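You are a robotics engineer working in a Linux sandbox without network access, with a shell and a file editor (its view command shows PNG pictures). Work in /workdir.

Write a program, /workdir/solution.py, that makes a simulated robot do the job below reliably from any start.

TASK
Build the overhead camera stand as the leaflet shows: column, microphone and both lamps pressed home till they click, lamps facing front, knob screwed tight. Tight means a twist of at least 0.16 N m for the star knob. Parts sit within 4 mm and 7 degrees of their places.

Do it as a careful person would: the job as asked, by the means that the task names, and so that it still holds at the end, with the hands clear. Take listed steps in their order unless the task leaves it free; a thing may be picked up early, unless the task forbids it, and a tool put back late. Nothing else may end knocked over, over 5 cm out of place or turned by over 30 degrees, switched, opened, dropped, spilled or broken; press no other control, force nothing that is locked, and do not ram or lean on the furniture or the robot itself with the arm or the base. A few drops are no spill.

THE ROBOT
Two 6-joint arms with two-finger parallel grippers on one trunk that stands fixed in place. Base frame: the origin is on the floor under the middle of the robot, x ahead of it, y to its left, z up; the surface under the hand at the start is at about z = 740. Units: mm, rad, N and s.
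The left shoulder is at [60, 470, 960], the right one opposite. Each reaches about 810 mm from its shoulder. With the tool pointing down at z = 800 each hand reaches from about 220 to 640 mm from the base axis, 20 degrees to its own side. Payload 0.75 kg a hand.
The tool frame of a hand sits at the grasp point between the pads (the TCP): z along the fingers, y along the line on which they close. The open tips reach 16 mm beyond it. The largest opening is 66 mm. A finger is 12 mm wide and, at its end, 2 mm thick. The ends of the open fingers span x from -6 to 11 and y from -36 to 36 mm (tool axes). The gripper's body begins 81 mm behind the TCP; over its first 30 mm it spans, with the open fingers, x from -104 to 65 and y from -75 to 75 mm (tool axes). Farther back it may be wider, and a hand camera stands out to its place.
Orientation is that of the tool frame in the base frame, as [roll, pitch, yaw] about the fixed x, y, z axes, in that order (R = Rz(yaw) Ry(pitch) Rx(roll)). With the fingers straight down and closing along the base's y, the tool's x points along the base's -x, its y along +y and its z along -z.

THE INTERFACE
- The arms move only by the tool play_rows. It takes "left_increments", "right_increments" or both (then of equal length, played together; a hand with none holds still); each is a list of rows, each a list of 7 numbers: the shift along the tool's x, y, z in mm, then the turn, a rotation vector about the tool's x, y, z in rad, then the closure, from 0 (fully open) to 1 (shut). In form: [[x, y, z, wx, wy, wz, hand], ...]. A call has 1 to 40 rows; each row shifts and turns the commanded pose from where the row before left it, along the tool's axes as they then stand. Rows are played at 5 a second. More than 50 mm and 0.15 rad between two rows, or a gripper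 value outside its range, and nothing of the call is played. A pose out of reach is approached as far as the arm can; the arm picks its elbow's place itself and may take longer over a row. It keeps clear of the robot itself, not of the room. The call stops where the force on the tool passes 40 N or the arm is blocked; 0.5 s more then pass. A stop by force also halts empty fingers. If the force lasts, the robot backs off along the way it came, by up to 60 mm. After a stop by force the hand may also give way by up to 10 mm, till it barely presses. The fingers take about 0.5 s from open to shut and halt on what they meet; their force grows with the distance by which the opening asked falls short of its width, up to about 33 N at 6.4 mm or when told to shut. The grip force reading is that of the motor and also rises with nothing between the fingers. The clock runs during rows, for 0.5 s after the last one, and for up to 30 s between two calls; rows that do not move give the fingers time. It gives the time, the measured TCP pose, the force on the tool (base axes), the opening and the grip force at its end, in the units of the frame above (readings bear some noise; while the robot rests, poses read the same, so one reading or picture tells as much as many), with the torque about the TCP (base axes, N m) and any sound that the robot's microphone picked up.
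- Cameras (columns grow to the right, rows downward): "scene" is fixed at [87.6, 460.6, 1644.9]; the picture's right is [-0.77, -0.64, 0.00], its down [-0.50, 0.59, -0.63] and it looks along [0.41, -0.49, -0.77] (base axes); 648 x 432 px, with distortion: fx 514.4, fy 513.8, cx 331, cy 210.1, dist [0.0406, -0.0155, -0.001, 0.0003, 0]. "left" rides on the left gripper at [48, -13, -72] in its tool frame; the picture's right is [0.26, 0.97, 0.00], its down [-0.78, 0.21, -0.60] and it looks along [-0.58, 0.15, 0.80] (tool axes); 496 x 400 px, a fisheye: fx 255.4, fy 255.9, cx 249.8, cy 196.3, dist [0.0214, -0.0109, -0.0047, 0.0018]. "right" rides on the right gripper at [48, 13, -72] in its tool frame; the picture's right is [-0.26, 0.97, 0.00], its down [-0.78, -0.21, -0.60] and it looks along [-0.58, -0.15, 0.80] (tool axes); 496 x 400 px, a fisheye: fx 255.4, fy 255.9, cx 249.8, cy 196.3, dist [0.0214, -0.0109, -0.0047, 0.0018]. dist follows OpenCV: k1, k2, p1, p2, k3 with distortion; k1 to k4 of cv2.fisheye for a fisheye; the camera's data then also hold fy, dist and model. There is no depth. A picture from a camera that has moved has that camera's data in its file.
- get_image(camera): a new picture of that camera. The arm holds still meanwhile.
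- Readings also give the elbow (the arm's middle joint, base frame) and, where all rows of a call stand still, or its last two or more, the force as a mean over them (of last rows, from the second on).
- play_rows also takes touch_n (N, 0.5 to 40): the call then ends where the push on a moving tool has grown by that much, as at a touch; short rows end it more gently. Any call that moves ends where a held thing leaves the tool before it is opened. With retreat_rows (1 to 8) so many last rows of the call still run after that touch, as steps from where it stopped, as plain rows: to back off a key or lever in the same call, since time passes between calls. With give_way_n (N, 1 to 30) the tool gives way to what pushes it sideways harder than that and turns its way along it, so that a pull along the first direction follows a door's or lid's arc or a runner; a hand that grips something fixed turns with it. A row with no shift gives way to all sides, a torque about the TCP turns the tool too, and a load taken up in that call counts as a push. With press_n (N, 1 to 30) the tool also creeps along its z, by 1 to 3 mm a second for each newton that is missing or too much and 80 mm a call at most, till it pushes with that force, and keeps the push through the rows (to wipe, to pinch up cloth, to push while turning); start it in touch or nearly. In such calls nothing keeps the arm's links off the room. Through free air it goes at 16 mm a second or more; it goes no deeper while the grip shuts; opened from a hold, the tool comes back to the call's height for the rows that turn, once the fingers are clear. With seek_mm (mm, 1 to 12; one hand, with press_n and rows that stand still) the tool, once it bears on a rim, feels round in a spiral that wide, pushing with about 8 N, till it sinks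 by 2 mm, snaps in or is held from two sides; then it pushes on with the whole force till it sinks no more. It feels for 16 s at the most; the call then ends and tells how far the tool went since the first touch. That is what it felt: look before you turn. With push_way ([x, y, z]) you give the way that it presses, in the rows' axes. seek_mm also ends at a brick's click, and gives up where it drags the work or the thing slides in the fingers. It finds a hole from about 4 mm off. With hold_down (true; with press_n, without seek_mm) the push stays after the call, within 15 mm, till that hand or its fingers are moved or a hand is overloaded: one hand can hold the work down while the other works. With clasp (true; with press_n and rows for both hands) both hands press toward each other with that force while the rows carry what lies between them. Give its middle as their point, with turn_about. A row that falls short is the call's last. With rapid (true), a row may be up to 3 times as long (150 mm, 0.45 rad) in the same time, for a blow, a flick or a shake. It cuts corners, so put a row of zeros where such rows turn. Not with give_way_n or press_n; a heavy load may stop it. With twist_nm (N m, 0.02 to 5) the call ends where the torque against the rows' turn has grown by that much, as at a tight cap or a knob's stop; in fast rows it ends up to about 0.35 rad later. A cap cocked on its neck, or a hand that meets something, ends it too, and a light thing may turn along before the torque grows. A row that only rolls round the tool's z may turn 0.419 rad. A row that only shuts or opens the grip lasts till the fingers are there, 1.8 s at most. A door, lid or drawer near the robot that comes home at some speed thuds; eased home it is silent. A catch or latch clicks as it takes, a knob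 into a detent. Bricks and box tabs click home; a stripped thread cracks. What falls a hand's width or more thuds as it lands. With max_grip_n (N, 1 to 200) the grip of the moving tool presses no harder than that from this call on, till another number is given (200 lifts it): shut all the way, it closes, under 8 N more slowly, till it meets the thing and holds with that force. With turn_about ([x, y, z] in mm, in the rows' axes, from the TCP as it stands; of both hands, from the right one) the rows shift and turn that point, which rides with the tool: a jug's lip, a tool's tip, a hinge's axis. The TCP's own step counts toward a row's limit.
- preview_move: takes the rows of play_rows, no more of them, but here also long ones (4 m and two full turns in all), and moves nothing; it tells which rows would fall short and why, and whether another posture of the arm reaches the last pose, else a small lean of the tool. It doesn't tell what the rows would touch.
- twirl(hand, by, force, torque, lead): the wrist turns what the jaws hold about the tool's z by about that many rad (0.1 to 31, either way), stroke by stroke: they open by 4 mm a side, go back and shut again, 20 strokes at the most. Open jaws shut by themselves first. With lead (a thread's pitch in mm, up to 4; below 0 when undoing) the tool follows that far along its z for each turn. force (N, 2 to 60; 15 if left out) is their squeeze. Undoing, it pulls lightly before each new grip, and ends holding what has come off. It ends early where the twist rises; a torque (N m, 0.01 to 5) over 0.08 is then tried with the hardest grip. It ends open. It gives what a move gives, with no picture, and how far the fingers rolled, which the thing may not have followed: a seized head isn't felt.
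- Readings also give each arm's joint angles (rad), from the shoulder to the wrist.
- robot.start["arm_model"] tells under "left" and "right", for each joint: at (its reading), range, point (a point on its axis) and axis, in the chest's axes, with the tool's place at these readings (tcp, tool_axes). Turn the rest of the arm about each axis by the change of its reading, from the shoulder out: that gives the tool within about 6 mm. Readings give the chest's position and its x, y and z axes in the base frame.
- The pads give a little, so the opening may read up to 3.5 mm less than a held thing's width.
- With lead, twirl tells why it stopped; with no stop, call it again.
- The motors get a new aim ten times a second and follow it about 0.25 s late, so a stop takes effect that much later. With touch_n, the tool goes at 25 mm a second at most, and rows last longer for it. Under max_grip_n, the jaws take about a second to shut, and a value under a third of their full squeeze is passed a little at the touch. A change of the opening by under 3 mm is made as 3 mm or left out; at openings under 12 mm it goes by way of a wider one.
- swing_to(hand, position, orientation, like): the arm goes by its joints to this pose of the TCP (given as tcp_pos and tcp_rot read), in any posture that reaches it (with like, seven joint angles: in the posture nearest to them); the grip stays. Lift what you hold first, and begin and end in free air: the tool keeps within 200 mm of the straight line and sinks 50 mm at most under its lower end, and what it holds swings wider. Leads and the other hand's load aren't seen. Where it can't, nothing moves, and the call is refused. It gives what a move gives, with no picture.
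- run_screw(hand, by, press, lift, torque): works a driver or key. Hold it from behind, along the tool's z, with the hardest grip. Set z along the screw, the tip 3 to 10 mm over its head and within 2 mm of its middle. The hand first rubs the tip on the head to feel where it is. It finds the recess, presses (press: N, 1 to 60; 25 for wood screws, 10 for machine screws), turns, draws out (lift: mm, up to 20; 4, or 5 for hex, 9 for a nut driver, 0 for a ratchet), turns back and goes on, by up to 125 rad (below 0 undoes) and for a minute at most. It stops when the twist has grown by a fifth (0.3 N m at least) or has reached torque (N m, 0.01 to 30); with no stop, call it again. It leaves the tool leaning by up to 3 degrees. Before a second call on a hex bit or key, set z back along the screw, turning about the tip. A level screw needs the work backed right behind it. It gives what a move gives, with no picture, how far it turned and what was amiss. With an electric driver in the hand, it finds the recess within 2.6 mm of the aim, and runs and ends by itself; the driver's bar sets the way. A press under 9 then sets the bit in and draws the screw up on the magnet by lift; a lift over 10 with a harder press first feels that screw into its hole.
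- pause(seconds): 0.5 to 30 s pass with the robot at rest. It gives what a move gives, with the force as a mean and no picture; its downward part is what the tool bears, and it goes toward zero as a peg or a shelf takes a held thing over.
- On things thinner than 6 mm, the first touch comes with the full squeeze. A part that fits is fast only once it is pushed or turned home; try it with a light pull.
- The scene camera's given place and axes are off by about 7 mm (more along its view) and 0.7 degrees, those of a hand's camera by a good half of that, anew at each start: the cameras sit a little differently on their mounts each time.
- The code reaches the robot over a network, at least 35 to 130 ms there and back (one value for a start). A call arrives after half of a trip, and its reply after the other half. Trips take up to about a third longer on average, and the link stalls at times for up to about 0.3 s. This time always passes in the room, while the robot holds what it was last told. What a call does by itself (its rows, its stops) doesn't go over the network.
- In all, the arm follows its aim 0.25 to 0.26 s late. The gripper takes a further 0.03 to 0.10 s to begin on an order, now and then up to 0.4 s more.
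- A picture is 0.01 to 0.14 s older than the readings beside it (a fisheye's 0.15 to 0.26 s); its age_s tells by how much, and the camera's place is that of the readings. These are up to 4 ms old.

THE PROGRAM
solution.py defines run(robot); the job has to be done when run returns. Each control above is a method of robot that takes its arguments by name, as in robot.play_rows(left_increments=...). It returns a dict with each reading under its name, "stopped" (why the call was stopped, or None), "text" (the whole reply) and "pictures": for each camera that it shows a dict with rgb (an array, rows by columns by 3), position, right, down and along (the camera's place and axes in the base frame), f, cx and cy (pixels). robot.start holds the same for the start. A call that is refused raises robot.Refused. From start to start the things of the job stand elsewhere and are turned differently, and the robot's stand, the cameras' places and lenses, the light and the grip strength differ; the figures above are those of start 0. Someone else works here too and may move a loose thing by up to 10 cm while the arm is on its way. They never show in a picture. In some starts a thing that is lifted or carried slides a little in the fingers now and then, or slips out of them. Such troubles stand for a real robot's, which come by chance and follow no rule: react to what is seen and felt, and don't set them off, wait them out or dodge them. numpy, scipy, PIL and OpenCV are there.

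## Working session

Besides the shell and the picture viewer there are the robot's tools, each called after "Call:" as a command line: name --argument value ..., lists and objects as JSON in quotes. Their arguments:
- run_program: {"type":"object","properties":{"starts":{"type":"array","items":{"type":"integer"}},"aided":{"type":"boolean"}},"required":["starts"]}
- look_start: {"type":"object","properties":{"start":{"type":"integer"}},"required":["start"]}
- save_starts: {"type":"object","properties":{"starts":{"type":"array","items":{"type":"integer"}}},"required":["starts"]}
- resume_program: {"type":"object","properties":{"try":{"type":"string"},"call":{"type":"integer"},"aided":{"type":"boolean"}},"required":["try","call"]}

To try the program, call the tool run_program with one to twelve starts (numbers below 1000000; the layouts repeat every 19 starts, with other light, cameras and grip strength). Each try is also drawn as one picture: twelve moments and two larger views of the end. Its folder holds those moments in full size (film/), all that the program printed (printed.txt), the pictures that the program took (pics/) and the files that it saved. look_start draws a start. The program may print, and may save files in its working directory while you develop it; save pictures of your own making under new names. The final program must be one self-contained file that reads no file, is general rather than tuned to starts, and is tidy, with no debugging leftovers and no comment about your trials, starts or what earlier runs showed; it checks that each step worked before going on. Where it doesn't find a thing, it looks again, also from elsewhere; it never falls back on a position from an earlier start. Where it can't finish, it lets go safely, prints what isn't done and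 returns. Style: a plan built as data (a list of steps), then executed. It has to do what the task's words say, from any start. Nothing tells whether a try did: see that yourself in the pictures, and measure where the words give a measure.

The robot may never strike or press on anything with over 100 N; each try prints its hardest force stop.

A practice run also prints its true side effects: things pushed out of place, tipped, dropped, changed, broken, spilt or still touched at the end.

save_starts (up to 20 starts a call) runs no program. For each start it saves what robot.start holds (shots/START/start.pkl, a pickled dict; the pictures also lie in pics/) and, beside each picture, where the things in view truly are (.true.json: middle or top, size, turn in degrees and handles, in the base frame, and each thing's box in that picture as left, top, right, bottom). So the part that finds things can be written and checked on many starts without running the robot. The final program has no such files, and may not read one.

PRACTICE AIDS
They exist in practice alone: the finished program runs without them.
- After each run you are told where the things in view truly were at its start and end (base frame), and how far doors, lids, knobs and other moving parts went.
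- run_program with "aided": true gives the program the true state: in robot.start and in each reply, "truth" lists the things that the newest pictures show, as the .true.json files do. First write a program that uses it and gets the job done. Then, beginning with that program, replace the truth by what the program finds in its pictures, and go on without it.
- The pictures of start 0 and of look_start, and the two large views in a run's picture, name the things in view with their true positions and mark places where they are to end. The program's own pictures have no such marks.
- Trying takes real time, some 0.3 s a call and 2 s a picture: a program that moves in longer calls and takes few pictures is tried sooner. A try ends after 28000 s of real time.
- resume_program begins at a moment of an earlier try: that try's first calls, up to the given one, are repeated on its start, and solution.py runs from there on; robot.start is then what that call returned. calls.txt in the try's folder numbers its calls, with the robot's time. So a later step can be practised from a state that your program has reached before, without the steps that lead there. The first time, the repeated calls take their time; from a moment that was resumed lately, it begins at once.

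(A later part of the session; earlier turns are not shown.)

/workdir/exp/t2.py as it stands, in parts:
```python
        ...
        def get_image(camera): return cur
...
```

```bash
cd /workdir; cat src/g_plan.py
```

```text
# ---------------------------------------------------------------- planning
STAND_OFF, LIFT, BERTH, WRIST_REACH = 45.0, 32.0, 28.0, 588.0
LEAFLET_SLOPE, TRUNK_FRONT, TRUNK_TOP = 0.4, 170.0, 850.0


def backed(T, distance):
    """Tool poses drawn back along the fingers."""
    return T @ pose((0, 0, -distance))


def raised(T, height):
    return pose((0, 0, height)) @ T


def strain(arm, *poses):
    """How awkward the worst of some tool poses is for an arm; inf where one is out of reach."""
    costs = []
    for T in poses:
        q = arm.solve(T)
        room, lean = arm.room(q), np.arccos(np.clip(-T[..., 2, 2], -1, 1))
        cost = 1.6 * lean ** 2 + 1.5 * ramp(room, 0.3, 0) ** 2 + 0.1 * q[..., 5] ** 2 + 0.1 * q[..., 3] ** 2
        costs.append(np.where(room < 0, np.inf, cost + 0.8 * np.maximum(T[..., 2, 0], 0)))
    return np.max(costs, axis=0)


def paced(arm, path, step):
    """Joint angles spread along a path, so that the tool starts and ends gently."""
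    places = np.array([arm.chain(q)[0][:3, 3] for q in path])
    lengths = np.maximum(np.abs(np.diff(path, axis=0)).max(1) / 0.1,
                         np.linalg.norm(np.diff(places, axis=0), axis=1) / step)
    way = np.r_[0, np.cumsum(lengths + 1e-6)]
    count = int(1.15 * way[-1] + 2 * min(way[-1], 1)) + 1
    shares = (1 - np.cos(np.arange(1, count + 1) * np.pi / count)) / 2
    return np.stack([np.interp(shares * way[-1], way, joint) for joint in path.T], 1)


def crowding(room):
    """The cost of having only so much room."""
    return np.inf if room < 1.5 else float(2.5 * ramp(room, 10, 1.5) ** 2)


def holds(kind, T):
    """The ways of gripping a part that lies at T, each with the tool's pose in the part's axes."""
    up, found = T[2, :3], []
    for rank, (axes, width, centre) in enumerate(GRIPS[kind]):
        if axes != 'r':
            across = [sign * {'x': EX, 'y': EY}[axis] for axis in axes for sign in (-1, 1)]
        elif abs(up[2]) > 0.97:
            across = [twin[:3, 0] for twin in twins(kind)]
        else:
            level = unit(np.cross(EZ, up))
            across = [turn(EZ, roll) @ level * sign for roll in (0, -15, 15, -30, 30) for sign in (-1, 1)]
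        for y in [y for y in across if abs(y @ up) < 0.72]:
            for lean in np.arange(-64, 65, 8):
                z = turn(y, lean) @ unit((up @ y) * y - up)
                R = np.c_[np.cross(y, z), y, z]
                found.append(SimpleNamespace(tool=pose(centre - R @ PAD, R), width=width, centre=np.array(centre),
                                             round=axes == 'r', cost=0.35 * rank + abs(y @ up)))
    return found


class Planner(Belief):
    """Finds grips and ways that keep the hand clear of what is known to be on the bench."""

    def clearance(self, points, bodies):
        """How far some points keep from the table, the trunk, the leaflet and these bodies, up to 40 mm."""
        x, y, z = points.T
        ahead = np.maximum(self.leaflet[0] + LEAFLET_SLOPE * (z - TABLE) - x, y - self.leaflet[1])
        least = min(40.0, z.min() - TABLE, ahead.min(), np.maximum(x - TRUNK_FRONT, z - TRUNK_TOP).min())
        for shape, T in bodies:
            local = carry(inv(T), points)
            near = ((local > shape.bounds[0] - least) & (local < shape.bounds[1] + least)).all(1)
            if near.any():
                least = min(least, shape.distance(local[near]).min())
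        return least

    def bound_leaflet(self):
        """The leaflet doesn't stand where things lie."""
        for shape, T in self.bodies():
            x, y, _ = carry(T, shape.skin).T
            over = np.array([x.max() - self.leaflet[0], self.leaflet[1] - y.min()]) + 12
            if over.min() > 0:
                self.leaflet = self.leaflet + over * ([1, 0] if over[0] < 2 * over[1] else [0, -1])

    def room(self, arm, opening, poses, bodies):
        """The hand's clearance in these poses; its body is given a wider berth than its fingers."""
        points = hand_points(round(opening), arm.outward)
        parts = ((points[points[:, 2] > -45], 0.0), (points[points[:, 2] <= -45], 3.0))
        return min(self.clearance(np.vstack([carry(T, part) for T in poses]), bodies) - berth for part, berth in parts)

    def way(self, arm, goal):
        """Joint angles that take the hand, and what it holds, up, across and down to a pose."""
        start, bodies = arm.T, self.bodies(arm.load)
        points = hand_points(round(arm.width), arm.outward)
        if arm.load:
            points = np.vstack([points, carry(arm.load.local, arm.load.shape.skin)])

        def climb(T, level):
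            poses = np.array([raised(T, h) for h in np.linspace(0, max(level - T[2, 3], 0), 6)])
            wrist = poses[:, :3, 3] - WRIST_TO_TCP * T[:3, 2] - arm.shoulder
            reach = max(WRIST_REACH, norm(wrist[0]))
            over = np.linalg.norm(wrist[:, :2], axis=1) - np.sqrt(np.maximum(reach ** 2 - wrist[:, 2] ** 2, 0))
            poses[:, :2, 3] -= np.maximum(over, 0)[:, None] * unit(wrist[:, :2])
            return np.clip(arm.solve(poses), JOINT_LOW + arm.offset - 0.1, JOINT_HIGH + arm.offset + 0.05)

        def least(path):
            return min(self.clearance(carry(arm.chain(q)[0], points), bodies) for q in path)

        best, low = (-np.inf,), min(start[2, 3], goal[2, 3])
        for level in np.arange(low, max(low + 1, 1130), 25):
            up, down = climb(start, level), climb(goal, level)[::-1]
            across = np.linspace(up[-1], down[0], int(np.abs(down[0] - up[-1]).max() / 0.03) + 3)
            over, ends = least(across), least([*up[1:], *down[:-1]])
            merit = min(over / BERTH, 1) + min(ends / 6, 1)
            if merit > best[0] + 0.02:
                best = merit, min(over, ends), (up, across, down)
            if over >= BERTH and ends > min(5, least([up[0], down[-1]]) - 1):
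                break
        if best[1] < -4:
            raise Trouble('there is no clear way')
        return np.vstack([paced(arm, leg, step) for leg, step in zip(best[2], (20, 26 if arm.load else 34, 20))])

    def viewpoint(self, point, distance, arms, unlike=(), side=None):
        """An arm and a pose from which its camera sees a point well: otherwise than from some poses, or from a side."""
        turns = np.array([facing(heading, lean) for heading in range(-150, 151, 15) for lean in range(-20, 51, 10)])
        options = []
        for arm, extra in product(arms, (0, 50, 100)):
            sight = arm.mount[:3, 3] + (distance + extra) * unit(np.array([16, 0, 32]) - arm.mount[:3, 3])
            poses = np.array([pose(point - R @ sight, R) for R in turns])
            cost = strain(arm, poses) + extra / 70 + 0.15 * np.abs(arm.solve(poses) - arm.joints).sum(1)
            for T in unlike:
                cost += 3 * ramp(unit(poses[:, :3, 3] - point) @ unit(T[:3, 3] - point), 0.8, 1.0)
            if side is not None:
                cost += 6 * ramp(unit(poses[:, :3, 3] - point) @ side, 0.6, -0.2)
            options += [(c, arm, T) for c, T in zip(cost, poses) if np.isfinite(c)]
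        for _, arm, T in sorted(options, key=lambda option: option[0]):
            if self.room(arm, WIDEST, [T], self.bodies()) > 25:
                return arm, T
        return None, None

    def best_pose(self, poses, opening, arms, bodies, rise=0.0):
        """The arm and the pose among some that is easiest to take up, coming from behind or above."""
        options = [(c + 0.03 * np.abs(arm.solve(T) - arm.joints).sum(), arm, T) for arm in arms
                   for c, T in zip(strain(arm, poses, raised(poses, rise)), poses) if np.isfinite(c)]
        best = (np.inf, None, None)
        for cost, arm, T in sorted(options, key=lambda option: option[0])[:150]:
            if cost < best[0]:
                cost += crowding(self.room(arm, opening, [T, raised(T, rise)], bodies))
                best = min(best, (cost, arm, T), key=lambda option: option[0])
        return best[1:]

    def plan_move(self, part, start, seats, rise, falls=(0,), lift=LIFT):
        """The best arm, grip and seat for taking a part from a pose to one of some seats, or None."""
        others, options = self.bodies(part), []
        flip = pose(2 * part.shape.bounds.mean(0) * EZ, turn(EX, 180))
        for lying in [start, start @ flip][:1 + (part.kind in REVERSIBLE)]:
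            ways = holds(part.kind, lying)
            tools = np.array([way.tool for way in ways]).reshape(-1, 4, 4)
            picks, places = lying @ tools, np.array(seats)[:, None] @ tools
            for arm in self.arms:
                q = arm.solve(picks)
                cost = strain(arm, picks, raised(picks, lift), backed(picks, STAND_OFF)) + [way.cost for way in ways]
                cost = cost + 0.03 * np.abs(q - arm.joints).sum(1) + 0.05 * np.abs(arm.solve(places) - q).sum(2)
                cost += 1.3 * strain(arm, places, raised(places, rise), backed(places, 30))
                options += [(cost[i, j], arm, lying, ways[j], seats[i]) for i, j in np.argwhere(np.isfinite(cost))]
        best, at_pick, tried = None, {}, 0
        for cost, arm, lying, way, seat in sorted(options, key=lambda option: option[0]):
            if tried > 300 or best and cost > best.cost:
                break
            if (arm, id(way)) not in at_pick:
                at_pick[arm, id(way)] = self.rate_pick(arm, part, lying, way, others)
            extra, opening = at_pick[arm, id(way)]
            if cost + extra < (best.cost if best else np.inf):
                tried, T = tried + 1, seat @ way.tool
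                cost += extra + self.rate_release(arm, T, way.width, falls, others)[0]
                cost += 1.5 * self.blind(arm, raised(T, rise), raised(seat, rise - 14)[:3, 3], others)
                if cost < (best.cost if best else np.inf):
                    best = SimpleNamespace(cost=cost, arm=arm, lying=lying, hold=way, seat=seat, opening=opening)
        return best

    def blind(self, arm, T, point, bodies):
        """Whether something stands between a hand's camera and a point."""
        eye = carry(T, arm.mount[:3, 3])
        return any(shape.hit(carry(inv(U), eye), [point - eye] @ U[:3, :3]).min() < 0.8 for shape, U in bodies)

    def rate_release(self, arm, T, width, falls, others):
        """What it costs to let a part go at a tool pose, or from one of some heights above it, and that height."""
        best = np.inf, 0.0
        for fall in falls:
            room = self.room(arm, width + 9, [backed(raised(T, fall), d) for d in (0, 15, 30)], others)
            best = min(best, (crowding(room) + fall / 25, fall))
            if room > 9:
                break
        return best

    def rate_pick(self, arm, part, lying, way, others):
        """What it costs to take a part in some way, and how far to open the fingers for it."""
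        shut = carry(way.tool, hand_points(round(way.width + 2), arm.outward))
        if part.shape.distance(shut).min() < 0.2:
            return np.inf, None
        T = lying @ way.tool
        poses = [backed(T, d) for d in (0, 15, 30, STAND_OFF)]
        return min((crowding(self.room(arm, opening, poses, others)) + extra, opening)
                   for opening, extra in ((min(way.width + 16, WIDEST), 0.0), (way.width + 9, 0.4)))

    def spots(self, part):
        """Free places on the table where a part can be put down: some between the arms, some near the part."""
        left, right = [t.T[:2, 3] for t in self.things if t.kind == 'board']
        front, bodies, spots = min(left[0], right[0]), self.bodies(part), []
        grid = product(np.arange(max(front - 170, 260), front + 200, 20), np.arange(right[1] - 190, left[1] + 190, 20))
        ring = np.array([[0, 0, 0], *[twin[:3, 0] for twin in twins('knob')]]) * (part.shape.size / 2 + 12)
        free = [np.array([x, y, TABLE]) for x, y in grid if self.clearance(ring + (x, y, TABLE + 16), bodies) > 15.9]
        for ends in [[arm.shoulder for arm in self.arms]] * 3 + [[part.middle]] * 3:
            spots += sorted(free, key=lambda spot: max(norm(spot - end) for end in ends))[:1]
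            free = [spot for spot in free if norm(spot - spots[-1]) > 70]
        return spots

    def rests(self, part):
        return [flat(*spot, yaw) @ stance for spot in self.spots(part)
                for number, stance in enumerate(stances(part.kind))
                for yaw in (range(0, 360, 45) if number or HABITS[part.kind][0] else [0])]

    def plan_detour(self, part, seats, rise, falls):
        """A first move that puts a part down so that a second can take it to its seat; failing that, one that
        leaves a fallen part as near to upright as may be; or None."""
        best = None
        for rest in self.rests(part):
            first = self.plan_move(part, part.T, [rest @ twin for twin in twins(part.kind)], 30)
            if first and (not best or first.cost < best.cost):
                second = self.plan_move(part, first.seat, seats, rise, falls)
                partly = 30 + tilt_of(rest) / 10 if tilt_of(part.T) > max(30, tilt_of(rest) - 10) else np.inf
                first.cost += second.cost + 0.5 * (tilt_of(rest) > 10) if second else partly
                if first.cost < (best.cost if best else np.inf):
                    best = first
        return best

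    def plan_rest(self, arm):
        """Where an arm can put down what it holds: upright if it may be, or else back where it was."""
        part = arm.load
        rests = [rest @ twin for rest in self.rests(part) for twin in twins(part.kind)]
        hanging = pose(R=facing(0)) @ part.local
        hanging = raised(hanging, TABLE - carry(hanging, part.shape.skin)[:, 2].min())
        rests = np.array(rests + [shifted(hanging, (*spot[:2], 0)) for spot in self.spots(part)]).reshape(-1, 4, 4)
        poses = rests @ inv(part.local)
        costs = strain(arm, poses, raised(poses, 30)) + 1 - rests[:, 2, 2] + 5 * (np.abs(rests[:, 2, :3]).max(1) < 0.99)
        for i in np.argsort(costs):
            if costs[i] == np.inf:
                break
            if self.rate_release(arm, poses[i], arm.width, (0, 5), self.bodies(part))[0] < np.inf:
                return rests[i]
        return part.origin
```

Call:
save_starts --starts '[1000,1001,1002,1003,1004,1005,1006,1007,1008,1009,1010,1011,1012,1013,1014,1015,1016,1017,1018,1019]'

```text
shots/1000: start.pkl, pics/000_scene.true.json, pics/000_right.true.json, pics/000_left.true.json
shots/1001: start.pkl, pics/000_scene.true.json, pics/000_right.true.json, pics/000_left.true.json
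shots/1002: start.pkl, pics/000_scene.true.json, pics/000_right.true.json, pics/000_left.true.json
shots/1003: start.pkl, pics/000_scene.true.json, pics/000_right.true.json, pics/000_left.true.json
shots/1004: start.pkl, pics/000_scene.true.json, pics/000_right.true.json, pics/000_left.true.json
shots/1005: start.pkl, pics/000_scene.true.json, pics/000_right.true.json, pics/000_left.true.json
shots/1006: start.pkl, pics/000_scene.true.json, pics/000_right.true.json, pics/000_left.true.json
shots/1007: start.pkl, pics/000_scene.true.json, pics/000_right.true.json, pics/000_left.true.json
shots/1008: start.pkl, pics/000_scene.true.json, pics/000_right.true.json, pics/000_left.true.json
shots/1009: start.pkl, pics/000_scene.true.json, pics/000_right.true.json, pics/000_left.true.json
shots/1010: start.pkl, pics/000_scene.true.json, pics/000_right.true.json, pics/000_left.true.json
shots/1011: start.pkl, pics/000_scene.true.json, pics/000_right.true.json, pics/000_left.true.json
shots/1012: start.pkl, pics/000_scene.true.json, pics/000_right.true.json, pics/000_left.true.json
shots/1013: start.pkl, pics/000_scene.true.json, pics/000_right.true.json, pics/000_left.true.json
shots/1014: start.pkl, pics/000_scene.true.json, pics/000_right.true.json, pics/000_left.true.json
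shots/1015: start.pkl, pics/000_scene.true.json, pics/000_right.true.json, pics/000_left.true.json
shots/1016: start.pkl, pics/000_scene.true.json, pics/000_right.true.json, pics/000_left.true.json
shots/1017: start.pkl, pics/000_scene.true.json, pics/000_right.true.json, pics/000_left.true.json
shots/1018: start.pkl, pics/000_scene.true.json, pics/000_right.true.json, pics/000_left.true.json
shots/1019: start.pkl, pics/000_scene.true.json, pics/000_right.true.json, pics/000_left.true.json
```

```bash
cd /workdir; grep -l "slipped out" runs/*/notes.txt; for f in $(grep -l "slipped out" runs/0{15,16,17,19,29,30}*/notes.txt); do echo "== $f"; grep -B5 "slipped out" $f | cut -c1-170 | head -24; done 2>/dev/null | head -150
```

```text
runs/016_start34/notes.txt
runs/016_start39/notes.txt
runs/017_start43/notes.txt
runs/017_start47/notes.txt
runs/029_start69/notes.txt
runs/029_start74/notes.txt
runs/030_start80/notes.txt
== runs/016_start34/notes.txt
[489 994s] look r stand 0.62; camera 0.88*0.90 s1
[491 998s] took camera right cost 1.2 w42 c[ 0.   0.  23.5] open58 lean 0/0 read w41.2 [ 393.6 -328.2  758.6] t0.2 y-89.9
[492 1000s]    do_fit short [0.8 0.4 1.5] F [-0.5 -0.3 -3.3]
[493 1000s] look r stand 0.69; camera 0.78*0.86 s0 h[2.9 0.  9.1]
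[494 1004s]    < play_rows heard: thud stopped in row 14 (right hand): the held thing left the tool; the commanded pose is now the measured one
[494 1004s] TROUBLE the camera slipped out 
== runs/016_start39/notes.txt
[171 333s] look l lamp bar 0.82*0.92 s1
[173 337s] took lamp bar left cost 2.5 w36 c[0 0 7] open52 lean 32/32 read w35.4 [556.9 272.6 765.1] t0.1 y-84.5
[174 339s]    do_fit short [ 0.6 -0.3  3.9] F [-0.5  0.2 -4. ]
[175 339s] look l lamp bar 0.79*0.77 s0 h[2.2 0.1 9.1]
[176 341s]    < play_rows stopped in row 6 (left hand): the held thing left the tool; the commanded pose is now the measured one
[176 341s] TROUBLE the lamp bar slipped out 
--
[534 1053s] == do_fit camera cpu 101
[536 1060s] look r stand 0.75; camera 0.88*0.91 s1
[539 1064s] look r stand 0.79; camera 0.88*0.88 s1
[541 1068s] took camera right cost 1.3 w42 c[ 0.   0.  23.5] open58 lean 0/0 read w41.2 [ 451.9 -330.3  758. ] t0.4 y-91.1
[542 1069s]    < play_rows stopped in row 7 (right hand): the held thing left the tool; the commanded pose is now the measured one
[542 1069s] TROUBLE the camera slipped out 
== runs/017_start43/notes.txt
[527 1197s] look r stand 0.73; camera 0.87*0.92 s1
[529 1201s] took camera right cost 1.3 w42 c[ 0.   0.  23.5] open58 lean 0/0 read w41.2 [ 341.5 -327.8  757.9] t0.6 y-89.8
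[530 1203s]    do_fit short [-0.1  1.   3.1] F [-0.3  0.1 -4.2]
[531 1203s] look r stand 0.71; camera 0.75*0.86 s0 h[ 2.8 -0.   8.7]
[532 1206s]    < play_rows stopped in row 7 (right hand): the held thing left the tool; the commanded pose is now the measured one
[532 1206s] TROUBLE the camera slipped out 
== runs/017_start47/notes.txt
[434 936s] look r stand 0.63; right lamp 0.74*0.94 s0
[436 940s] took right lamp right cost 0.5 w36 c[ 0  0 22] open52 lean 8/8 read w35.1 [480.6 -80.1 741.5] t0.8 y-43.9
[437 942s]    do_fit short [ 0.  -0.4  2.2] F [-0.4  0.1 -3. ] miss [-27.7 120.4 -54.5]
[438 942s] look r stand 0.58; right lamp 0.72*0.94 s4 h[ 6.6 -0.5 25.2]
[439 947s]    < play_rows heard: thud stopped in row 16 (right hand): the held thing left the tool; the commanded pose is now the measured one
[439 947s] TROUBLE the right lamp slipped out 
== runs/029_start69/notes.txt
[251 466s] == do_fit boom cpu 48
[254 478s] look r stand 0.75; boom 0.84*0.83 s2
[257 481s] look r boom 0.83*0.82 s1
[259 485s] took boom right cost 1.3 w31 c[ 0  0 22] open47 lean 16/16 read w30.2 [447.9 -92.7 766. ] t0.2 y-90.6
[260 486s]    < play_rows stopped in row 7 (right hand): the held thing left the tool; the commanded pose is now the measured one
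[260 486s] TROUBLE the boom slipped out 
--
[277 527s] look r boom 0.85*0.82 s0
[279 531s] took boom right cost 1.3 w31 c[ 0  0 22] open47 lean 16/16 read w30.2 [448.  -93.8 766.1] t0.1 y-90.0
[280 533s]    do_fit short [1.9 0.2 4.5] F [-0.8 -0.5 -3.9]
[281 533s] look r boom 0.87*0.74 s0 h[ 3.8 -0.1  7.7]
[282 536s]    < play_rows stopped in row 8 (right hand): the held thing left the tool; the commanded pose is now the measured one
[282 536s] TROUBLE the boom slipped out 
== runs/029_start74/notes.txt
[374 723s] == do_fit counterweight cpu 62
[378 736s] look r counterweight 0.91*0.96 s0
[381 741s] look r counterweight 0.94*0.95 s0
[383 744s] took counterweight right cost 1.8 w35.8 c[ 0  0 16] open51.8 lean 24/25 read w35.4 [ 498.4 -223.1  757.7] t0.2 y-90.4
[384 746s]    < play_rows stopped in row 5 (right hand): the held thing left the tool; the commanded pose is now the measured one
[384 746s] TROUBLE the counterweight slipped out 
== runs/030_start80/notes.txt
[167 321s] look l lamp bar 0.78*0.83 s1
[169 324s] took lamp bar left cost 2.1 w36 c[0 0 7] open52 lean 24/24 read w35.3 [475.4 191.5 766. ] t0.2 y-82.9
[170 326s]    do_fit short [ 0.9 -0.1  3.2] F [-0.4  0.2 -4.1]
[171 326s] look l lamp bar 0.83*0.58 s0 h[3.1 0.  7.6]
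[172 329s]    < play_rows stopped in row 6 (left hand): the held thing left the tool; the commanded pose is now the measured one
[172 329s] TROUBLE the lamp bar slipped out 
```

```bash
cd /workdir; cat src/a_geom.py src/b_shape.py
```

```text
from contextlib import suppress
from copy import copy
from functools import cached_property, lru_cache, partial
from itertools import product
from types import SimpleNamespace

import cv2
import numpy as np
from scipy.spatial.transform import Rotation

EX, EY, EZ = np.eye(3)


# ---------------------------------------------------------------- geometry
def unit(v):
    return v / np.maximum(np.linalg.norm(v, axis=-1, keepdims=True), 1e-9)


def norm(v):
    return float(np.linalg.norm(v))


def rot(w):
    return cv2.Rodrigues(np.array(w, float))[0]


def rotvec(R):
    return Rotation.from_matrix(R).as_rotvec()


def turn(axis, degrees):
    return rot(np.asarray(axis) * np.radians(degrees))


def pose(p=(0, 0, 0), R=None):
    T = np.eye(4)
    T[:3, 3] = p
    if R is not None:
        T[:3, :3] = R
    return T


def flat(x, y, z, yaw=0.0):
    return pose((x, y, z), turn(EZ, yaw))


def inv(T):
    return pose(-T[:3, :3].T @ T[:3, 3], T[:3, :3].T)


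def carry(T, points):
    return np.asarray(points, float) @ T[:3, :3].T + T[:3, 3]


def nudged(T, d):
    """T shifted by d[:3] and turned about its own origin by d[3:], both in the outer axes."""
    return pose(T[:3, 3] + d[:3], rot(d[3:6]) @ T[:3, :3])


def shifted(T, v):
    return pose(T[:3, 3] + v, T[:3, :3])


def gap(A, B):
    """The nudge that takes B to A."""
    return np.r_[A[:3, 3] - B[:3, 3], rotvec(A[:3, :3] @ B[:3, :3].T)]


def apart(A, B):
    d = gap(A, B)
    return norm(d[:3]), float(np.degrees(norm(d[3:])))


def lever(a):
    """Turns a nudge about one point into the same nudge about the point a further on."""
    M = np.eye(6)
    M[:3, 3:] = np.cross(np.eye(3), a).T
    return M


def spread(xy, z, tilt, yaw):
    """Standard deviations of a nudge, from mm and degrees."""
    return np.r_[xy, xy, z, np.radians([tilt, tilt, yaw])]


def yaw_of(T):
    return float(np.degrees(np.arctan2(T[1, 0], T[0, 0])))


def tilt_of(T):
    return float(np.degrees(np.arccos(np.clip(T[2, 2], -1, 1))))


def wrap(angle, period=360.0):
    return (angle + period / 2) % period - period / 2


# ---------------------------------------------------------------- shapes
class Solid:
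    """A box, an upright cylinder or a ball, given by its bounds, with at most one pocket."""

    def __init__(self, kind, lo, hi, paint=None, pocket=None):
        self.kind, self.paint, self.pocket = kind, paint, pocket
        self.lo, self.hi = np.array(lo, float), np.array(hi, float)
        self.mid, self.half = (self.lo + self.hi) / 2, (self.hi - self.lo) / 2

    def span(self, eye, rays):
        """Where the lines eye + t * rays enter and leave."""
        o = eye - self.mid
        d = np.where(np.abs(rays) < 1e-9, 1e-9, rays)
        t0, t1 = (-self.half - o) / d, (self.half - o) / d
        enter, leave = np.minimum(t0, t1).max(1), np.maximum(t0, t1).min(1)
        if self.kind != 'box':
            k = 3 if self.kind == 'ball' else 2
            a, b = (d[:, :k] ** 2).sum(1), d[:, :k] @ o[:k]
            disc = b * b - a * (o[:k] @ o[:k] - self.half[0] ** 2)
            root = np.sqrt(np.maximum(disc, 0))
            enter = np.maximum(enter, (-b - root) / a)
            leave = np.where(disc > 0, np.minimum(leave, (-b + root) / a), -np.inf)
        return enter, leave

    def hit(self, eye, rays):
        """The first t at which each line is in the material, inf where it misses."""
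        enter, leave = self.span(eye, rays)
        if self.pocket is not None:
            a, b = self.pocket.span(eye, rays)
            enter = np.where((a <= enter + 1e-6) & (b > enter), b, enter)
        return np.where((leave > enter + 1e-6) & (enter > 0), enter, np.inf)

    def skin(self, pitch):
        """Points spread over the surface."""
        grid = np.array(list(product(*[np.linspace(-1, 1, int(2 * h / pitch) + 2 + (self.kind != 'box'))
                                       for h in self.half])))
        grid = grid[np.abs(grid).max(1) > 0.99]
        k = {'box': 0, 'round': 2, 'ball': 3}[self.kind]
        if k:
            grid[:, :k] = unit(grid[:, :k]) * np.abs(grid[:, :k]).max(1, keepdims=True)
        return self.mid + grid * self.half

    def distance(self, points):
        d = np.abs(points - self.mid)
        if self.kind == 'ball':
            return np.linalg.norm(d, axis=1) - self.half[0]
        if self.kind == 'round':
            d = np.c_[np.hypot(d[:, 0], d[:, 1]) - self.half[0], d[:, 2] - self.half[2]]
        else:
            d = d - self.half
        return np.linalg.norm(np.maximum(d, 0), axis=1) + np.minimum(d.max(1), 0)


class Shape:
    """Solids, and points along the lines that they show in a picture."""

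    def __init__(self, pitch=2.0):
        self.pitch, self.solids, self.limbs, self.lines = pitch, [], [], []

    def _add(self, points, along, n1, n2, fillet, weight):
        n = len(points)
        cols = [np.broadcast_to(v, (n, 3)) for v in (points, along, n1, n2)]
        self.lines.append(np.c_[np.hstack(cols), np.tile([fillet, weight, len(self.lines)], (n, 1))])

    def line(self, a, b, n1=EZ, n2=EZ, fillet=0.0, weight=1.0):
        a, b = np.array(a, float), np.array(b, float)
        length = norm(b - a)
        trim = min(0.3 * length, 1.0 + fillet) / length
        s = np.linspace(trim, 1 - trim, max(2, int(length / self.pitch + 0.37)))[:, None]
        self._add(a + s * (b - a), unit(b - a), n1, n2, fillet, weight)

    def ring(self, x, y, z, r, up=1.0, out=1.0, fillet=0.0, weight=1.0):
        a = np.linspace(0, 2 * np.pi, max(12, int(6.28 * r / self.pitch)), endpoint=False)
        radial = np.c_[np.cos(a), np.sin(a), 0 * a]
        self._add(r * radial + [x, y, z], np.cross(EZ, radial), up * EZ,
                  out * radial if out else up * EZ, fillet, weight)

    def frame(self, x, y, z, sx, sy, up=1.0, out=1.0, fillet=0.0, weight=1.0):
        c = np.array([x, y, z])
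        for n, t, a, b in ((EX, EY, sx, sy), (EY, EX, sy, sx)):
            for s in (-1, 1):
                m = c + s * n * a / 2
                self.line(m - t * b / 2, m + t * b / 2, up * EZ, out * s * n if out else up * EZ, fillet, weight)

    def posts(self, x, y, sx, sy, z0, z1, out=1.0, fillet=0.0, weight=1.0):
        for i in (-1, 1):
            for j in (-1, 1):
                px, py = x + i * sx / 2, y + j * sy / 2
                self.line((px, py, z0), (px, py, z1), out * i * EX, out * j * EY, fillet, weight)

    def box(self, x, y, sx, sy, z0, z1, paint, fillet=0.0, hole=None, foot=0.5, weight=1.0):
        """hole is (sx, sy, floor, chamfer); foot is the weight of the lower edges."""
        self.frame(x, y, z1, sx, sy, 1, 1, fillet, weight)
        self.posts(x, y, sx, sy, z0, z1, 1, fillet, weight)
        if foot:
            self.frame(x, y, z0, sx, sy, -1, 1, fillet, foot)
        pocket = None
        if hole:
            hx, hy, floor, c = hole
            self.frame(x, y, z1, hx + 2 * c, hy + 2 * c, 1, -1, 0, 0.7 * weight)
            self.frame(x, y, z1 - c, hx, hy, 1, -1, 0, 0.7 * weight)
            hx, hy = (hx + c) / 2, (hy + c) / 2
            pocket = Solid('box', (x - hx, y - hy, floor), (x + hx, y + hy, z1 + 1))
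        self.solids.append(Solid('box', (x - sx / 2, y - sy / 2, z0), (x + sx / 2, y + sy / 2, z1), paint, pocket))

    def drum(self, x, y, r, z0, z1, paint, fillet=0.0, bore=None, top=1.0, foot=0.5, side=1.0):
        if top:
            self.ring(x, y, z1, r, 1, 1, fillet, top)
        if foot:
            self.ring(x, y, z0, r, -1, 1, fillet, foot)
        pocket = None
        if bore:
            self.ring(x, y, z1, bore, 1, -1)
            self.ring(x, y, z0, bore, -1, -1)
            pocket = Solid('round', (x - bore, y - bore, z0 - 1), (x + bore, y + bore, z1 + 1))
        self.solids.append(Solid('round', (x - r, y - r, z0), (x + r, y + r, z1), paint, pocket))
        if side:
            self.limbs.append((self.solids[-1], side))

    def star(self, lobes, tip, flute, point, z0, z1, paint, fillet):
        """A drum with lobes, from the radii of their tips and of the flutes between; point sharpens the tips."""
        self.drum(0, 0, flute, z0, z1, paint, top=0, foot=0, side=0)
        for middle in np.pi / 2 + np.arange(lobes) * 2 * np.pi / lobes:
            phase = np.linspace(-np.pi, np.pi, 9)
            r = flute + (tip - flute) * np.cos(phase / 2) ** 2 - point * np.sin(phase) ** 2
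            a = middle + phase / lobes
            edge = np.c_[r * np.cos(a), r * np.sin(a), 0 * a]
            along = unit(np.gradient(edge, axis=0))[1:]
            self._add(edge[1:] + z1 * EZ, along, EZ, np.cross(along, EZ), fillet, 1.0)
            self._add(edge[1:] + z0 * EZ, along, -EZ, np.cross(along, EZ), fillet, 1.0)
            self.drum(*edge[4, :2] * (1 - 4 / tip), 4, z0, z1, paint, top=0, foot=0, side=0)

    def ball(self, z, r, paint):
        self.solids.append(Solid('ball', (-r, -r, z - r), (r, r, z + r), paint))
        self.limbs.append((self.solids[-1], 1.0))

    def patch(self, lo, hi, paint, depth=0.1):
        """A flat rectangle of another colour on a face."""
        lo, hi = np.array(lo, float), np.array(hi, float)
        a, b = np.eye(3)[hi > lo] * (hi - lo)
        normal = (hi == lo) * np.sign(lo)
        corners = [lo, lo + a, hi, lo + b]
        for i in range(4):
            self.line(corners[i - 1], corners[i], normal, normal)
        self.solids.append(Solid('box', lo - depth * (hi == lo), hi + 0.1 * (hi == lo), paint))

    @cached_property
    def bounds(self):
        return np.array([np.min([s.lo for s in self.solids], axis=0), np.max([s.hi for s in self.solids], axis=0)])

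    @cached_property
    def corners(self):
        return np.array(list(product(*self.bounds.T)))

    @cached_property
    def size(self):
        return norm(self.bounds[1] - self.bounds[0])

    @cached_property
    def skin(self):
        return np.vstack([s.skin(9.0) for s in self.solids])

    @cached_property
    def packed(self):
        return np.vstack(self.lines)

    def core(self, count=40):
        """Points spread through the material, each with its paint."""
        solids = [s for s in self.solids if s.paint and s.half.min() > 3]
        shares = np.array([np.prod(np.sort(s.half)[1:]) for s in solids])
        rng, out = np.random.default_rng(0), []
        for s, share in zip(solids, shares / shares.sum()):
            points = s.mid + np.clip(rng.uniform(-1.3, 1.3, (400, 3)), -1, 1) * np.maximum(s.half - 2, 1)
            out += [(p, s.paint) for p in points[s.distance(points) < -0.9][:round(count * share)]]
        return out

    def outline(self, eye):
        """The lines that face the eye, in the shape's own axes: a row for each point, with its place,
        its direction, the place of the unrounded edge, a weight and the line's number."""
        L = self.packed
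        P, D, n1, n2, r = L[:, 0:3], L[:, 3:6], L[:, 6:9], L[:, 9:12], L[:, 12:13]
        axis = P - r * (n1 + n2)
        sight = unit(eye - axis)
        a, b = (sight * n1).sum(1), (sight * n2).sum(1)
        graze = unit(np.cross(D, sight))
        graze *= np.sign((graze * (n1 + n2)).sum(1, keepdims=True))
        crease = np.minimum(a, b) > 0.05
        seen = axis + r * np.where(crease[:, None], unit(n1 + n2), graze)
        weight = L[:, 13] * (np.maximum(a, b) > 0.08) * np.where(crease & (r[:, 0] > 0.9), 0.4, 1.0)
        out = [np.c_[seen, D, P, weight, L[:, 14]]]
        for k, (s, w) in enumerate(self.limbs):
            number, radius, v = len(self.lines) + 2 * k, s.half[0], eye - s.mid
            if s.kind == 'ball':
                c = min(radius / norm(v), 0.99)
                e1 = unit(np.cross(v, [0.31, 0.52, 0.8]))
                t = np.linspace(0, 2 * np.pi, 32, endpoint=False)[:, None]
                radial = np.cos(t) * e1 + np.sin(t) * np.cross(unit(v), e1)
                points = s.mid + radius * (c * unit(v) + np.sqrt(1 - c * c) * radial)
                out.append(np.c_[points, np.cross(unit(v), radial), points, np.tile([w, number], (32, 1))])
                continue
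            c = min(radius / max(norm(v[:2]), 1e-6), 1.0)
            z = np.linspace(-1, 1, max(2, int(2 * s.half[2] / self.pitch)))[:, None] * (s.half[2] - 1) * EZ
            for side in (0, 1):
                t = np.arctan2(v[1], v[0]) + (2 * side - 1) * np.arccos(c)
                points = s.mid + z + radius * np.array([np.cos(t), np.sin(t), 0])
                out.append(np.c_[points, np.tile(EZ, (len(z), 1)), points,
                                 np.tile([w * (c < 0.8), number + side], (len(z), 1))])
        return np.vstack(out)

    def hit(self, eye, rays):
        return np.array([s.hit(eye, rays) for s in self.solids])

    def distance(self, points):
        return np.min([s.distance(points) for s in self.solids], axis=0)
```

```bash
cd /workdir; cat src/e_parts.py; sed -n 60,222p src/c_arm.py
```

```text
# ---------------------------------------------------------------- the kit
# Every part has z up from its foot and its front toward -y, as it sits in the finished stand.
TABLE, BOARD = 740.0, 18.0


def kit_shapes():
    kit = {name: Shape() for name in ('base', 'battery', 'column', 'short spacer', 'long spacer', 'lamp bar',
                                      'lamp', 'boom', 'knob', 'counterweight', 'microphone', 'camera')}
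    kit['board'] = Shape(3.0)
    kit['board'].box(0, 0, 250, 250, 0, BOARD, 'wood', foot=0.5)
    s = kit['base']
    s.box(0, 0, 160, 140, 0, 16, 'dark', fillet=3.8, foot=0.5)
    s.box(0, 20, 39.8, 39.8, 16, 52, 'dark', hole=(20.7, 20.7, 18, 1.9))
    s.box(48.1, -45, 53.6, 31.7, 16, 36, 'dark', hole=(45.5, 23.6, 18, 1.8))
    kit['battery'].box(0, 0, 44, 22, 0, 75, 'teal', fillet=4)
    kit['column'].box(0, 0, 20, 20, 0, 146, 'metal')
    kit['column'].drum(0, 0, 3.6, 146, 160, 'metal', side=0.5, top=0.5, foot=0)
    kit['short spacer'].box(0, 0, 29.8, 29.8, 0, 22, 'orange', hole=(20.9, 20.9, -1, 1.4))
    kit['long spacer'].box(0, 0, 29.7, 29.7, 0, 40, 'dark', hole=(20.9, 20.9, -1, 1.4))
    s = kit['lamp bar']
    s.box(0, 0, 194, 36, 0, 12, 'metal')
    s.box(0, 0, 30.7, 30.7, 12, 26, 'metal', hole=(20.9, 20.9, -1, 1.4))
    for x in (-78, 78):
        s.box(x, 0, 8.9, 8.9, 12, 19.7, 'metal', weight=0.6)
    kit['lamp'].box(0, 0, 35.8, 28, 0, 36.2, 'dark', fillet=2)
    kit['lamp'].patch((-15.3, -14, 5.3), (15.3, -14, 32.5), 'light')
    s = kit['boom']
    s.box(0, -3.1, 36, 166, 0, 12, 'metal')
    s.box(0, 0, 30.7, 30.7, 12, 26, 'metal', hole=(20.9, 20.9, -1, 1.4))
    s.drum(0, 60, 4.9, 12, 28.6, 'metal')
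    s.drum(0, -55, 3.9, 12, 20, 'metal')
    s.box(0, -112.1, 69.8, 52, 0, 15.7, 'dark', hole=(61.7, 43.8, 4, 1.4))
    s.ring(12, -112.1, 4, 12.9, 1, -1)
    s = kit['knob']
    s.star(7, 18, 15.6, 0.2, 13.1, 27.1, 'red', fillet=2)
    s.drum(0, 0, 16.1, 0, 3.7, 'dark', top=0, foot=1.5, side=0)
    s.drum(0, 0, 8, 3.7, 13.1, 'dark', top=0, foot=0)
    kit['counterweight'].drum(0, 0, 17.9, 0, 24, 'yellow', bore=5.2)
    kit['microphone'].drum(0, 0, 7.7, 0, 26.3, 'dark', top=0)
    kit['microphone'].ball(34.3, 11.3, 'metal')
    s = kit['camera']
    s.box(0, 0, 60, 42, 0, 28, 'white', fillet=3)
    s.patch((-26.2, -15.9, 28), (14.2, 15.9, 28), 'dark', 8)
    s.drum(12, 0, 11, -11, 0, 'dark', top=0)
    for y in (-11.5, 0, 11.5):
        s.drum(21.8, y, 3.3, 27, 28.1, 'red' if y > 0 else None, foot=0, side=0)
    return kit


SHAPES = kit_shapes()

# For each kind: how many times it looks the same in a full turn (0 if round), and the ways
# in which it can lie, each as a turn from upright about its own x or y.
UPRIGHT, ON_BACK, ON_FRONT, ON_SIDE, OTHER_SIDE, INVERTED = (EX, 0), (EX, -90), (EX, 90), (EY, 90), (EY, -90), (EY, 180)
HABITS = {
    'board': (4, [UPRIGHT]),
    'base': (1, [UPRIGHT]),
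    'boom': (1, [UPRIGHT, INVERTED, ON_SIDE, OTHER_SIDE]),
    'lamp bar': (2, [UPRIGHT, INVERTED, ON_BACK]),
    'camera': (1, [UPRIGHT, (EY, -19), INVERTED, ON_BACK, ON_FRONT, ON_SIDE, OTHER_SIDE]),
    'battery': (2, [UPRIGHT, ON_BACK, ON_SIDE]),
    'knob': (0, [UPRIGHT, INVERTED, ON_BACK]),
    'counterweight': (0, [UPRIGHT, ON_BACK, (EX, 40)]),
    'short spacer': (4, [UPRIGHT, ON_BACK]),
    'column': (4, [UPRIGHT, ON_BACK]),
    'lamp': (1, [UPRIGHT, ON_BACK, ON_FRONT, ON_SIDE, OTHER_SIDE]),
    'long spacer': (4, [UPRIGHT, ON_BACK]),
    'microphone': (0, [UPRIGHT, (EX, 85)]),
}

# The parts in the order in which they are looked for: kind, board, and the nest that the board has for it.
NESTS = {
    'boom': ('boom', 'right', (-80, 36, 26)),
    'lamp bar': ('lamp bar', 'left', (0, 5, 26)),
    'camera': ('camera', 'right', (60, -75, 18)),
    'column': ('column', 'left', (-70, 85, 4)),
    'left lamp': ('lamp', 'left', (-45, -75, 18)),
    'right lamp': ('lamp', 'left', (45, -75, 18)),
    'battery': ('battery', 'right', (70, 85, 4)),
    'knob': ('knob', 'right', (0, -5, 18)),
    'counterweight': ('counterweight', 'right', (0, 85, 18)),
    'short spacer': ('short spacer', 'left', (70, 85, 18)),
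    'long spacer': ('long spacer', 'left', (0, 85, 18)),
    'microphone': ('microphone', 'right', (75, 5, 18)),
}

# Where a part is gripped, best first: the axes along which the fingers may close ('r' for any way across a
# round part), its width there, and the middle of the grip.
GRIPS = {
    'base': [('xy', 39.6, (0, 20, 36)), ('y', 31.7, (48, -45, 31))],
    'battery': [('y', 22, (0, 0, 56)), ('x', 44, (0, 0, 56))],
    'column': [('xy', 20, (0, 0, 100)), ('xy', 20, (0, 0, 125))],
    'short spacer': [('xy', 29.6, (0, 0, 12)), ('xy', 29.6, (0, 0, 15))],
    'long spacer': [('xy', 29.6, (0, 0, 26)), ('xy', 29.6, (0, 0, 31))],
    'lamp bar': [('y', 36, (0, 0, 7)), ('x', 31, (0, 0, 22))],
    'boom': [('x', 36, (0, 0, 7)), ('y', 31, (0, 0, 22))],
    'lamp': [('x', 36, (0, 0, 18)), ('y', 28, (0, 0, 18)), ('x', 36, (0, 0, 24))],
    'knob': [('r', 34.6, (0, 0, 17)), ('r', 34.6, (0, 0, 20))],
    'counterweight': [('r', 35.8, (0, 0, 13)), ('r', 35.8, (0, 0, 16))],
    'microphone': [('r', 15.4, (0, 0, 12)), ('r', 22.4, (0, 0, 34.3))],
    'camera': [('y', 42, (0, 0, 18.5)), ('y', 42, (0, 0, 23.5)), ('y', 42, (0, 0, 14)), ('x', 60, (0, 0, 14))],
}
GROUND = ('board', 'base')
SIDED = ('lamp', 'camera')
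REVERSIBLE = ('battery', 'short spacer', 'long spacer', 'counterweight')

# A lamp's outline is the same from front and back, and on each of its four ends.
HALF_TURN = flat(0, 0, 0, 180)
LAMP_ENDS = [pose(18 * EZ, turn(EY, 90 * i)) @ pose(-18 * EZ) for i in range(4)]
LAMP_FRONT, LAMP_FOOT = pose((0, -14, 18), turn(EX, 90)), pose(R=turn(EX, 180))


def twins(kind):
    """The turns about its upright axis that leave a part looking the same."""
    fold = HABITS[kind][0] or 24
    return [flat(0, 0, 0, 360 * i / fold) for i in range(fold)]


def stances(kind):
    """The poses in which a part can lie on the plane z = 0, with its middle over the origin."""
    shape, poses = SHAPES[kind], []
    for axis, degrees in HABITS[kind][1]:
        T = pose(R=turn(axis, degrees))
        foot = carry(T, shape.skin)[:, 2].min() if degrees else 0.0
        poses.append(shifted(T, -carry(T, shape.bounds.mean(0)) * [1, 1, 0] - foot * EZ))
    return poses


# ---------------------------------------------------------------- the gripper
PAD, TIP = np.array([3.0, 0, 9]), np.array([3.0, 0, 16])


@lru_cache(64)
def hand_points(opening, outward):
    """Points on the hand, in the tool's axes."""
    fingers = [(x, side * (opening / 2 + y), 16 - d) for d in (0, 4, 9, 15, 22, 30, 39, 49, 60, 71, 83, 95)
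               for x in np.linspace(-2.5 - min(0.36 * d, 29.5), 8.5 + min(0.28 * d, 18.5), 3)
               for y in np.linspace(0, 2 + min(0.42 * d, 36), 3) for side in (-1, 1)]
    lens = -13 * outward
    blocks = [((-32, -75, -100), (22, 75, -81), 9), ((-38, -35, -225), (30, 35, -100), 16),
              ((-104, -26, -140), (-35, 26, -93), 12), ((38, lens - 12, -92), (65, lens + 12, -66), 10)]
    return np.vstack([fingers, *[Solid('box', lo, hi).skin(pitch) for lo, hi, pitch in blocks]])


def finger_pieces(opening):
    """Corner points of the convex pieces that make up both fingers, in the tool's axes."""
    heel = [(-32.5, 8.5, -68.5), (-12.4, 35.4, -68.5)]
    wedge = [(x, y, 16) for x in (-1.8, 7.9) for y in (0.1, 1.6)] + [(18.5, 24.8, -37), (15.9, 4.8, -28.8)]
    bulge = [(16.6 + 10 * np.cos(a), y, -49.4 + 10 * np.sin(a)) for a in np.arange(12) * np.pi / 6 for y in (7.8, 26.4)]
    carriage = list(product((-32, 20), (6, 45), (-66, -80)))
    return [(np.array(piece) + [0, opening / 2, 0]) * [1, side, 1]
            for piece in (wedge + heel, bulge + heel, bulge + carriage) for side in (-1, 1)]


def fingers_shape(opening, camera):
    """The outline of the fingers' pointed ends."""
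    shape = Shape(1.5)
    for piece in finger_pieces(opening)[:2]:
        for a, b in rim(piece, camera):
            low, high = sorted((a, b), key=lambda p: p[2])
            if high[2] > 0:
                low = high + (low - high) * min(1.0, 42 / max(high[2] - low[2], 1))
                sight = unit(camera[:3, 3] - high)
                shape.line(low, high, sight, sight)
    return shape


def mask_fingers(view):
    tool = view.T @ inv(view.arm.mount)
    mask = np.zeros_like(view.free)
    share = np.linspace(0, 1, 8)[:, None]
    for piece in finger_pieces(view.opening):
        border = np.vstack([a + share * (b - a) for a, b in rim(piece, view.arm.mount)])
        cv2.fillPoly(mask, [np.rint(view.pixels(carry(tool, border))).astype(np.int32)], 1)
    view.free[cv2.dilate(mask, disc(9)) > 0] = 0


                         np.arccos(np.clip(M[..., 2, 2], -1, 1)), np.arctan2(M[..., 2, 1], -M[..., 2, 0])], -1)

    def room(self, q):
        """How far the joints are from their limits, in rad."""
        return np.minimum(q - self.offset - JOINT_LOW, JOINT_HIGH - q + self.offset).min(-1)

    @property
    def joints(self):
        return self.q + self.offset

    @property
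    def T(self):
        return self.chain(self.joints)[0]

    def read(self, reply):
        """Take in the readings; those of the joints and of the tool's pose correct each other."""
        R = Rotation.from_euler('xyz', reply[self.side + '_tcp_rot']).as_matrix()
        self.angles = [float(angle) for angle in reply[self.side + '_joint angles']]
        q = np.delete(self.angles, 2) * np.where([1, 0, 0, 1, 0, 1], -self.outward, 1)
        T, J = self.chain(q)[:2]
        weighted = J.T / spread(0.15, 0.15, 0.035, 0.035) ** 2
        miss = gap(pose(reply[self.side + '_tcp_pos'], R), T)
        self.q = q + np.linalg.solve(weighted @ J + np.eye(6) / 0.0005 ** 2, weighted @ miss)
        self.width, self.force = reply[self.side + '_grip_width'], norm(reply[self.side + '_wrist_force'])
        self.stopped = reply['stopped'] or ('out of reach' if 'out of reach' in reply['text'] else '')

    def call(self, control, **arguments):
        try:
            reply = getattr(self.robot, control)(**arguments)
        except self.robot.Refused as refusal:
            raise Trouble(f'{control} was refused: {refusal}') from None
        self.heard += f" {reply.get('heard', '')}"
        return reply

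    @property
    def empty(self):
        return self.width < 5 or 'left the tool' in self.stopped

    def lead(self, q, sense):
        """How far the motors' aim has to lie beyond joints that move one way (1) or the other (-1)."""
        out = UPPER_ARM[0] * np.cos(q[1]) + UPPER_ARM[2] * np.sin(q[1]) + FOREARM * np.sin(q[1] + q[2])
        sag = np.array([0, 9 - 0.0715 * out, -7, 0, 0, 0])
        friction = np.array([2.5, 2.5 + 0.035 * out, 6, 1.5, 2.6, 2])
        return self.trim + (sag + sense * friction) / 1000

    def play(self, rows, aim, rest=2, **options):
        """Play rows that bring the motors' aim to some joint angles. Tells whether they ran to their end."""
        closure = float(np.clip(1 - self.opening / WIDEST, 0, 1))
        rows = [[*map(float, row), closure] for row in [*rows, *np.zeros((rest, 6))]]
        for i in range(0, len(rows), 40):
            self.read(self.call('play_rows', **{self.side + '_increments': rows[i:i + 40]}, **options))
            if self.stopped or self.load and self.empty:
                self.lose_aim()
                if self.load and self.empty:
                    raise Trouble(f'the {self.load.name} slipped out')
                return False
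        self.aim = aim
        return True

    def command(self, aims, **options):
        """Take the motors' aim through these joint angles, a row or more for each."""
        rows, T = [], self.chain(self.aim)[0]
        for aim in aims:
            d = gap(self.chain(aim)[0], T)
            n = int(max(norm(d[:3]) / 48, norm(d[3:]) / 0.14)) + 1
            for _ in range(n):
                rows.append((d.reshape(2, 3) @ T[:3, :3]).ravel() / n)
                T = nudged(T, d / n)
        return self.play(rows, self.solve(T), **options)

    def roll(self, angle, step, **options):
        """Turn the last joint to an angle."""
        change = np.eye(6)[5] * (angle - self.aim[5])
        n = int(abs(change[5]) / step) + 1
        return self.play([change / n] * n, self.aim + change, rest=1, **options)

    def lose_aim(self):
        """After a stop the motors aim at about where the arm is."""
        self.aim, self.sense, self.synced = self.q.copy(), np.zeros(6), False

    def follow(self, path, free=True, push=0.0, **options):
        """Go through these joint angles, aiming beyond them by what friction holds back and a push takes."""
        here, aims = self.q, []
        for q in np.asarray(path) - self.offset:
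            self.sense = np.clip(self.sense + (q - here) / 0.0006, -1, 1)
            aims.append(q + self.lead(q, self.sense) + push)
            here = q
        done = self.command(aims, **options)
        if done and free and self.synced:
            self.trim = np.clip(self.trim + (np.abs(self.sense) == 1) * (here - self.q) * 0.35, -0.03, 0.03)
        return done

    def straight(self, A, B, step):
        """Joint angles along the straight way from A to B, in steps that ease off at the end."""
        d = gap(B, A)
        n = int(1.3 * max(norm(d[:3]) / step, norm(d[3:]) / 0.1)) + 1
        shares = np.sin(np.arange(1, n + 1) * np.pi / 2 / n)
        return self.solve(np.array([nudged(A, s * d) for s in shares]))

    def glide(self, *poses, step=10.0, **options):
        path = np.vstack([self.straight(A, B, step) for A, B in zip([self.T, *poses], poses)])
        if self.room(path).min() < min(-0.12, self.room(self.joints) - 0.02):
            raise Trouble('the way is out of reach')
        return self.follow(path, **options)

    def settle(self, T, within, point=(0, 0, 0), **options):
        """Glide to a pose, and again where a point of the tool has not come near enough."""
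        for _ in range(3):
            if not self.glide(T, **options):
                raise Trouble(f'the {self.side} arm was stopped')
            miss = carry(T, point) - carry(self.T, point)
            if norm(miss * [1, 1, 0.7]) < within and apart(T, self.T)[1] < 1.2:
                break

    def shift(self, T):
        """Go straight toward a pose, as far as the joints allow."""
        low, high = JOINT_LOW + self.offset - 0.12, JOINT_HIGH + self.offset + 0.07
        return self.follow(np.clip(self.straight(self.T, T, 8), low, high), free=False)

    def give(self, force):
        """How far the joints' aim has to lead for the tool to push with some force."""
        return self.chain(self.joints)[1][:3].T @ force / 1000 / JOINT_STIFFNESS

    def stir(self, point, radius, force):
        """Bear down on something while a point of the tool goes round in circles. The shoulder stays out of it."""
        T, J = self.chain(self.joints)[:2]
        weights = np.diag([1, 1, 1, 40, 40, 100.0])
        move = np.linalg.pinv(weights @ lever(carry(T, point) - T[:3, 3]) @ J * [1, 0, 1, 1, 1, 1]) @ weights
        count = 6 + int(2 * radius)
        angles = np.arange(2 * count + 1) * 2 * np.pi / count
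        radii = radius * np.interp(angles / np.pi, [0, 0.7, 2, 3.7, 4], [0, 0.6, 0.8, 1, 0])
        circles = radii * [np.cos(angles), np.sin(angles), *np.zeros((3, len(angles))), 0.012 * np.sin(2.5 * angles)]
        push = self.give(-force * EZ)
        self.sense[1] = np.sign(push[1])
        return self.follow(self.joints + (move @ circles).T, free=False, push=push)

    def bear(self, force, rows=1):
        """Bear down on whatever the hand touches; with no force, stop pushing on it."""
        push = self.give(-force * EZ)
        self.sense = np.sign(push) * [0, 1, 1, 0, 0, 0]
        self.command(np.linspace(self.aim, self.q + self.lead(self.q, self.sense) + push, rows + 1)[1:], rest=1)

    def grip(self, opening, **options):
        if opening != self.opening:
            self.opening = opening
            self.play([], self.aim, rest=3, **options)

    def resync(self):
        """In free air, give the motors an aim that is known."""
        if not self.synced:
            self.sense = np.zeros(6)
            aim = np.clip(self.q + self.lead(self.q, 0), JOINT_LOW - 0.1, JOINT_HIGH + 0.07)
            T = self.chain(aim)[0]
            with suppress(Trouble):
                self.read(self.call('swing_to', hand=self.side, position=T[:3, 3].tolist(), like=self.angles,
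                                    orientation=Rotation.from_matrix(T[:3, :3]).as_euler('xyz').tolist()))
                self.aim, self.synced = aim, True

    def picture(self):
        view = View(self.call('get_image', camera=self.side)['pictures'][self.side])
        view.arm, view.q, view.opening, view.T = self, self.q, self.width, self.T @ self.mount
        return view
```

```bash
cd /workdir; cat > solution.py <<'EOF'
def run(robot):
    s = robot.start
    print(s['text'][:900])
    for cam in ('right', 'left', 'scene'):
        r = robot.get_image(camera=cam)
        for t in r.get('truth', []):
            if 'boom' in str(t.get('name', '')) and 'board' not in t['name']:
                print(cam, t)
EOF
```

```text
(no output)
```

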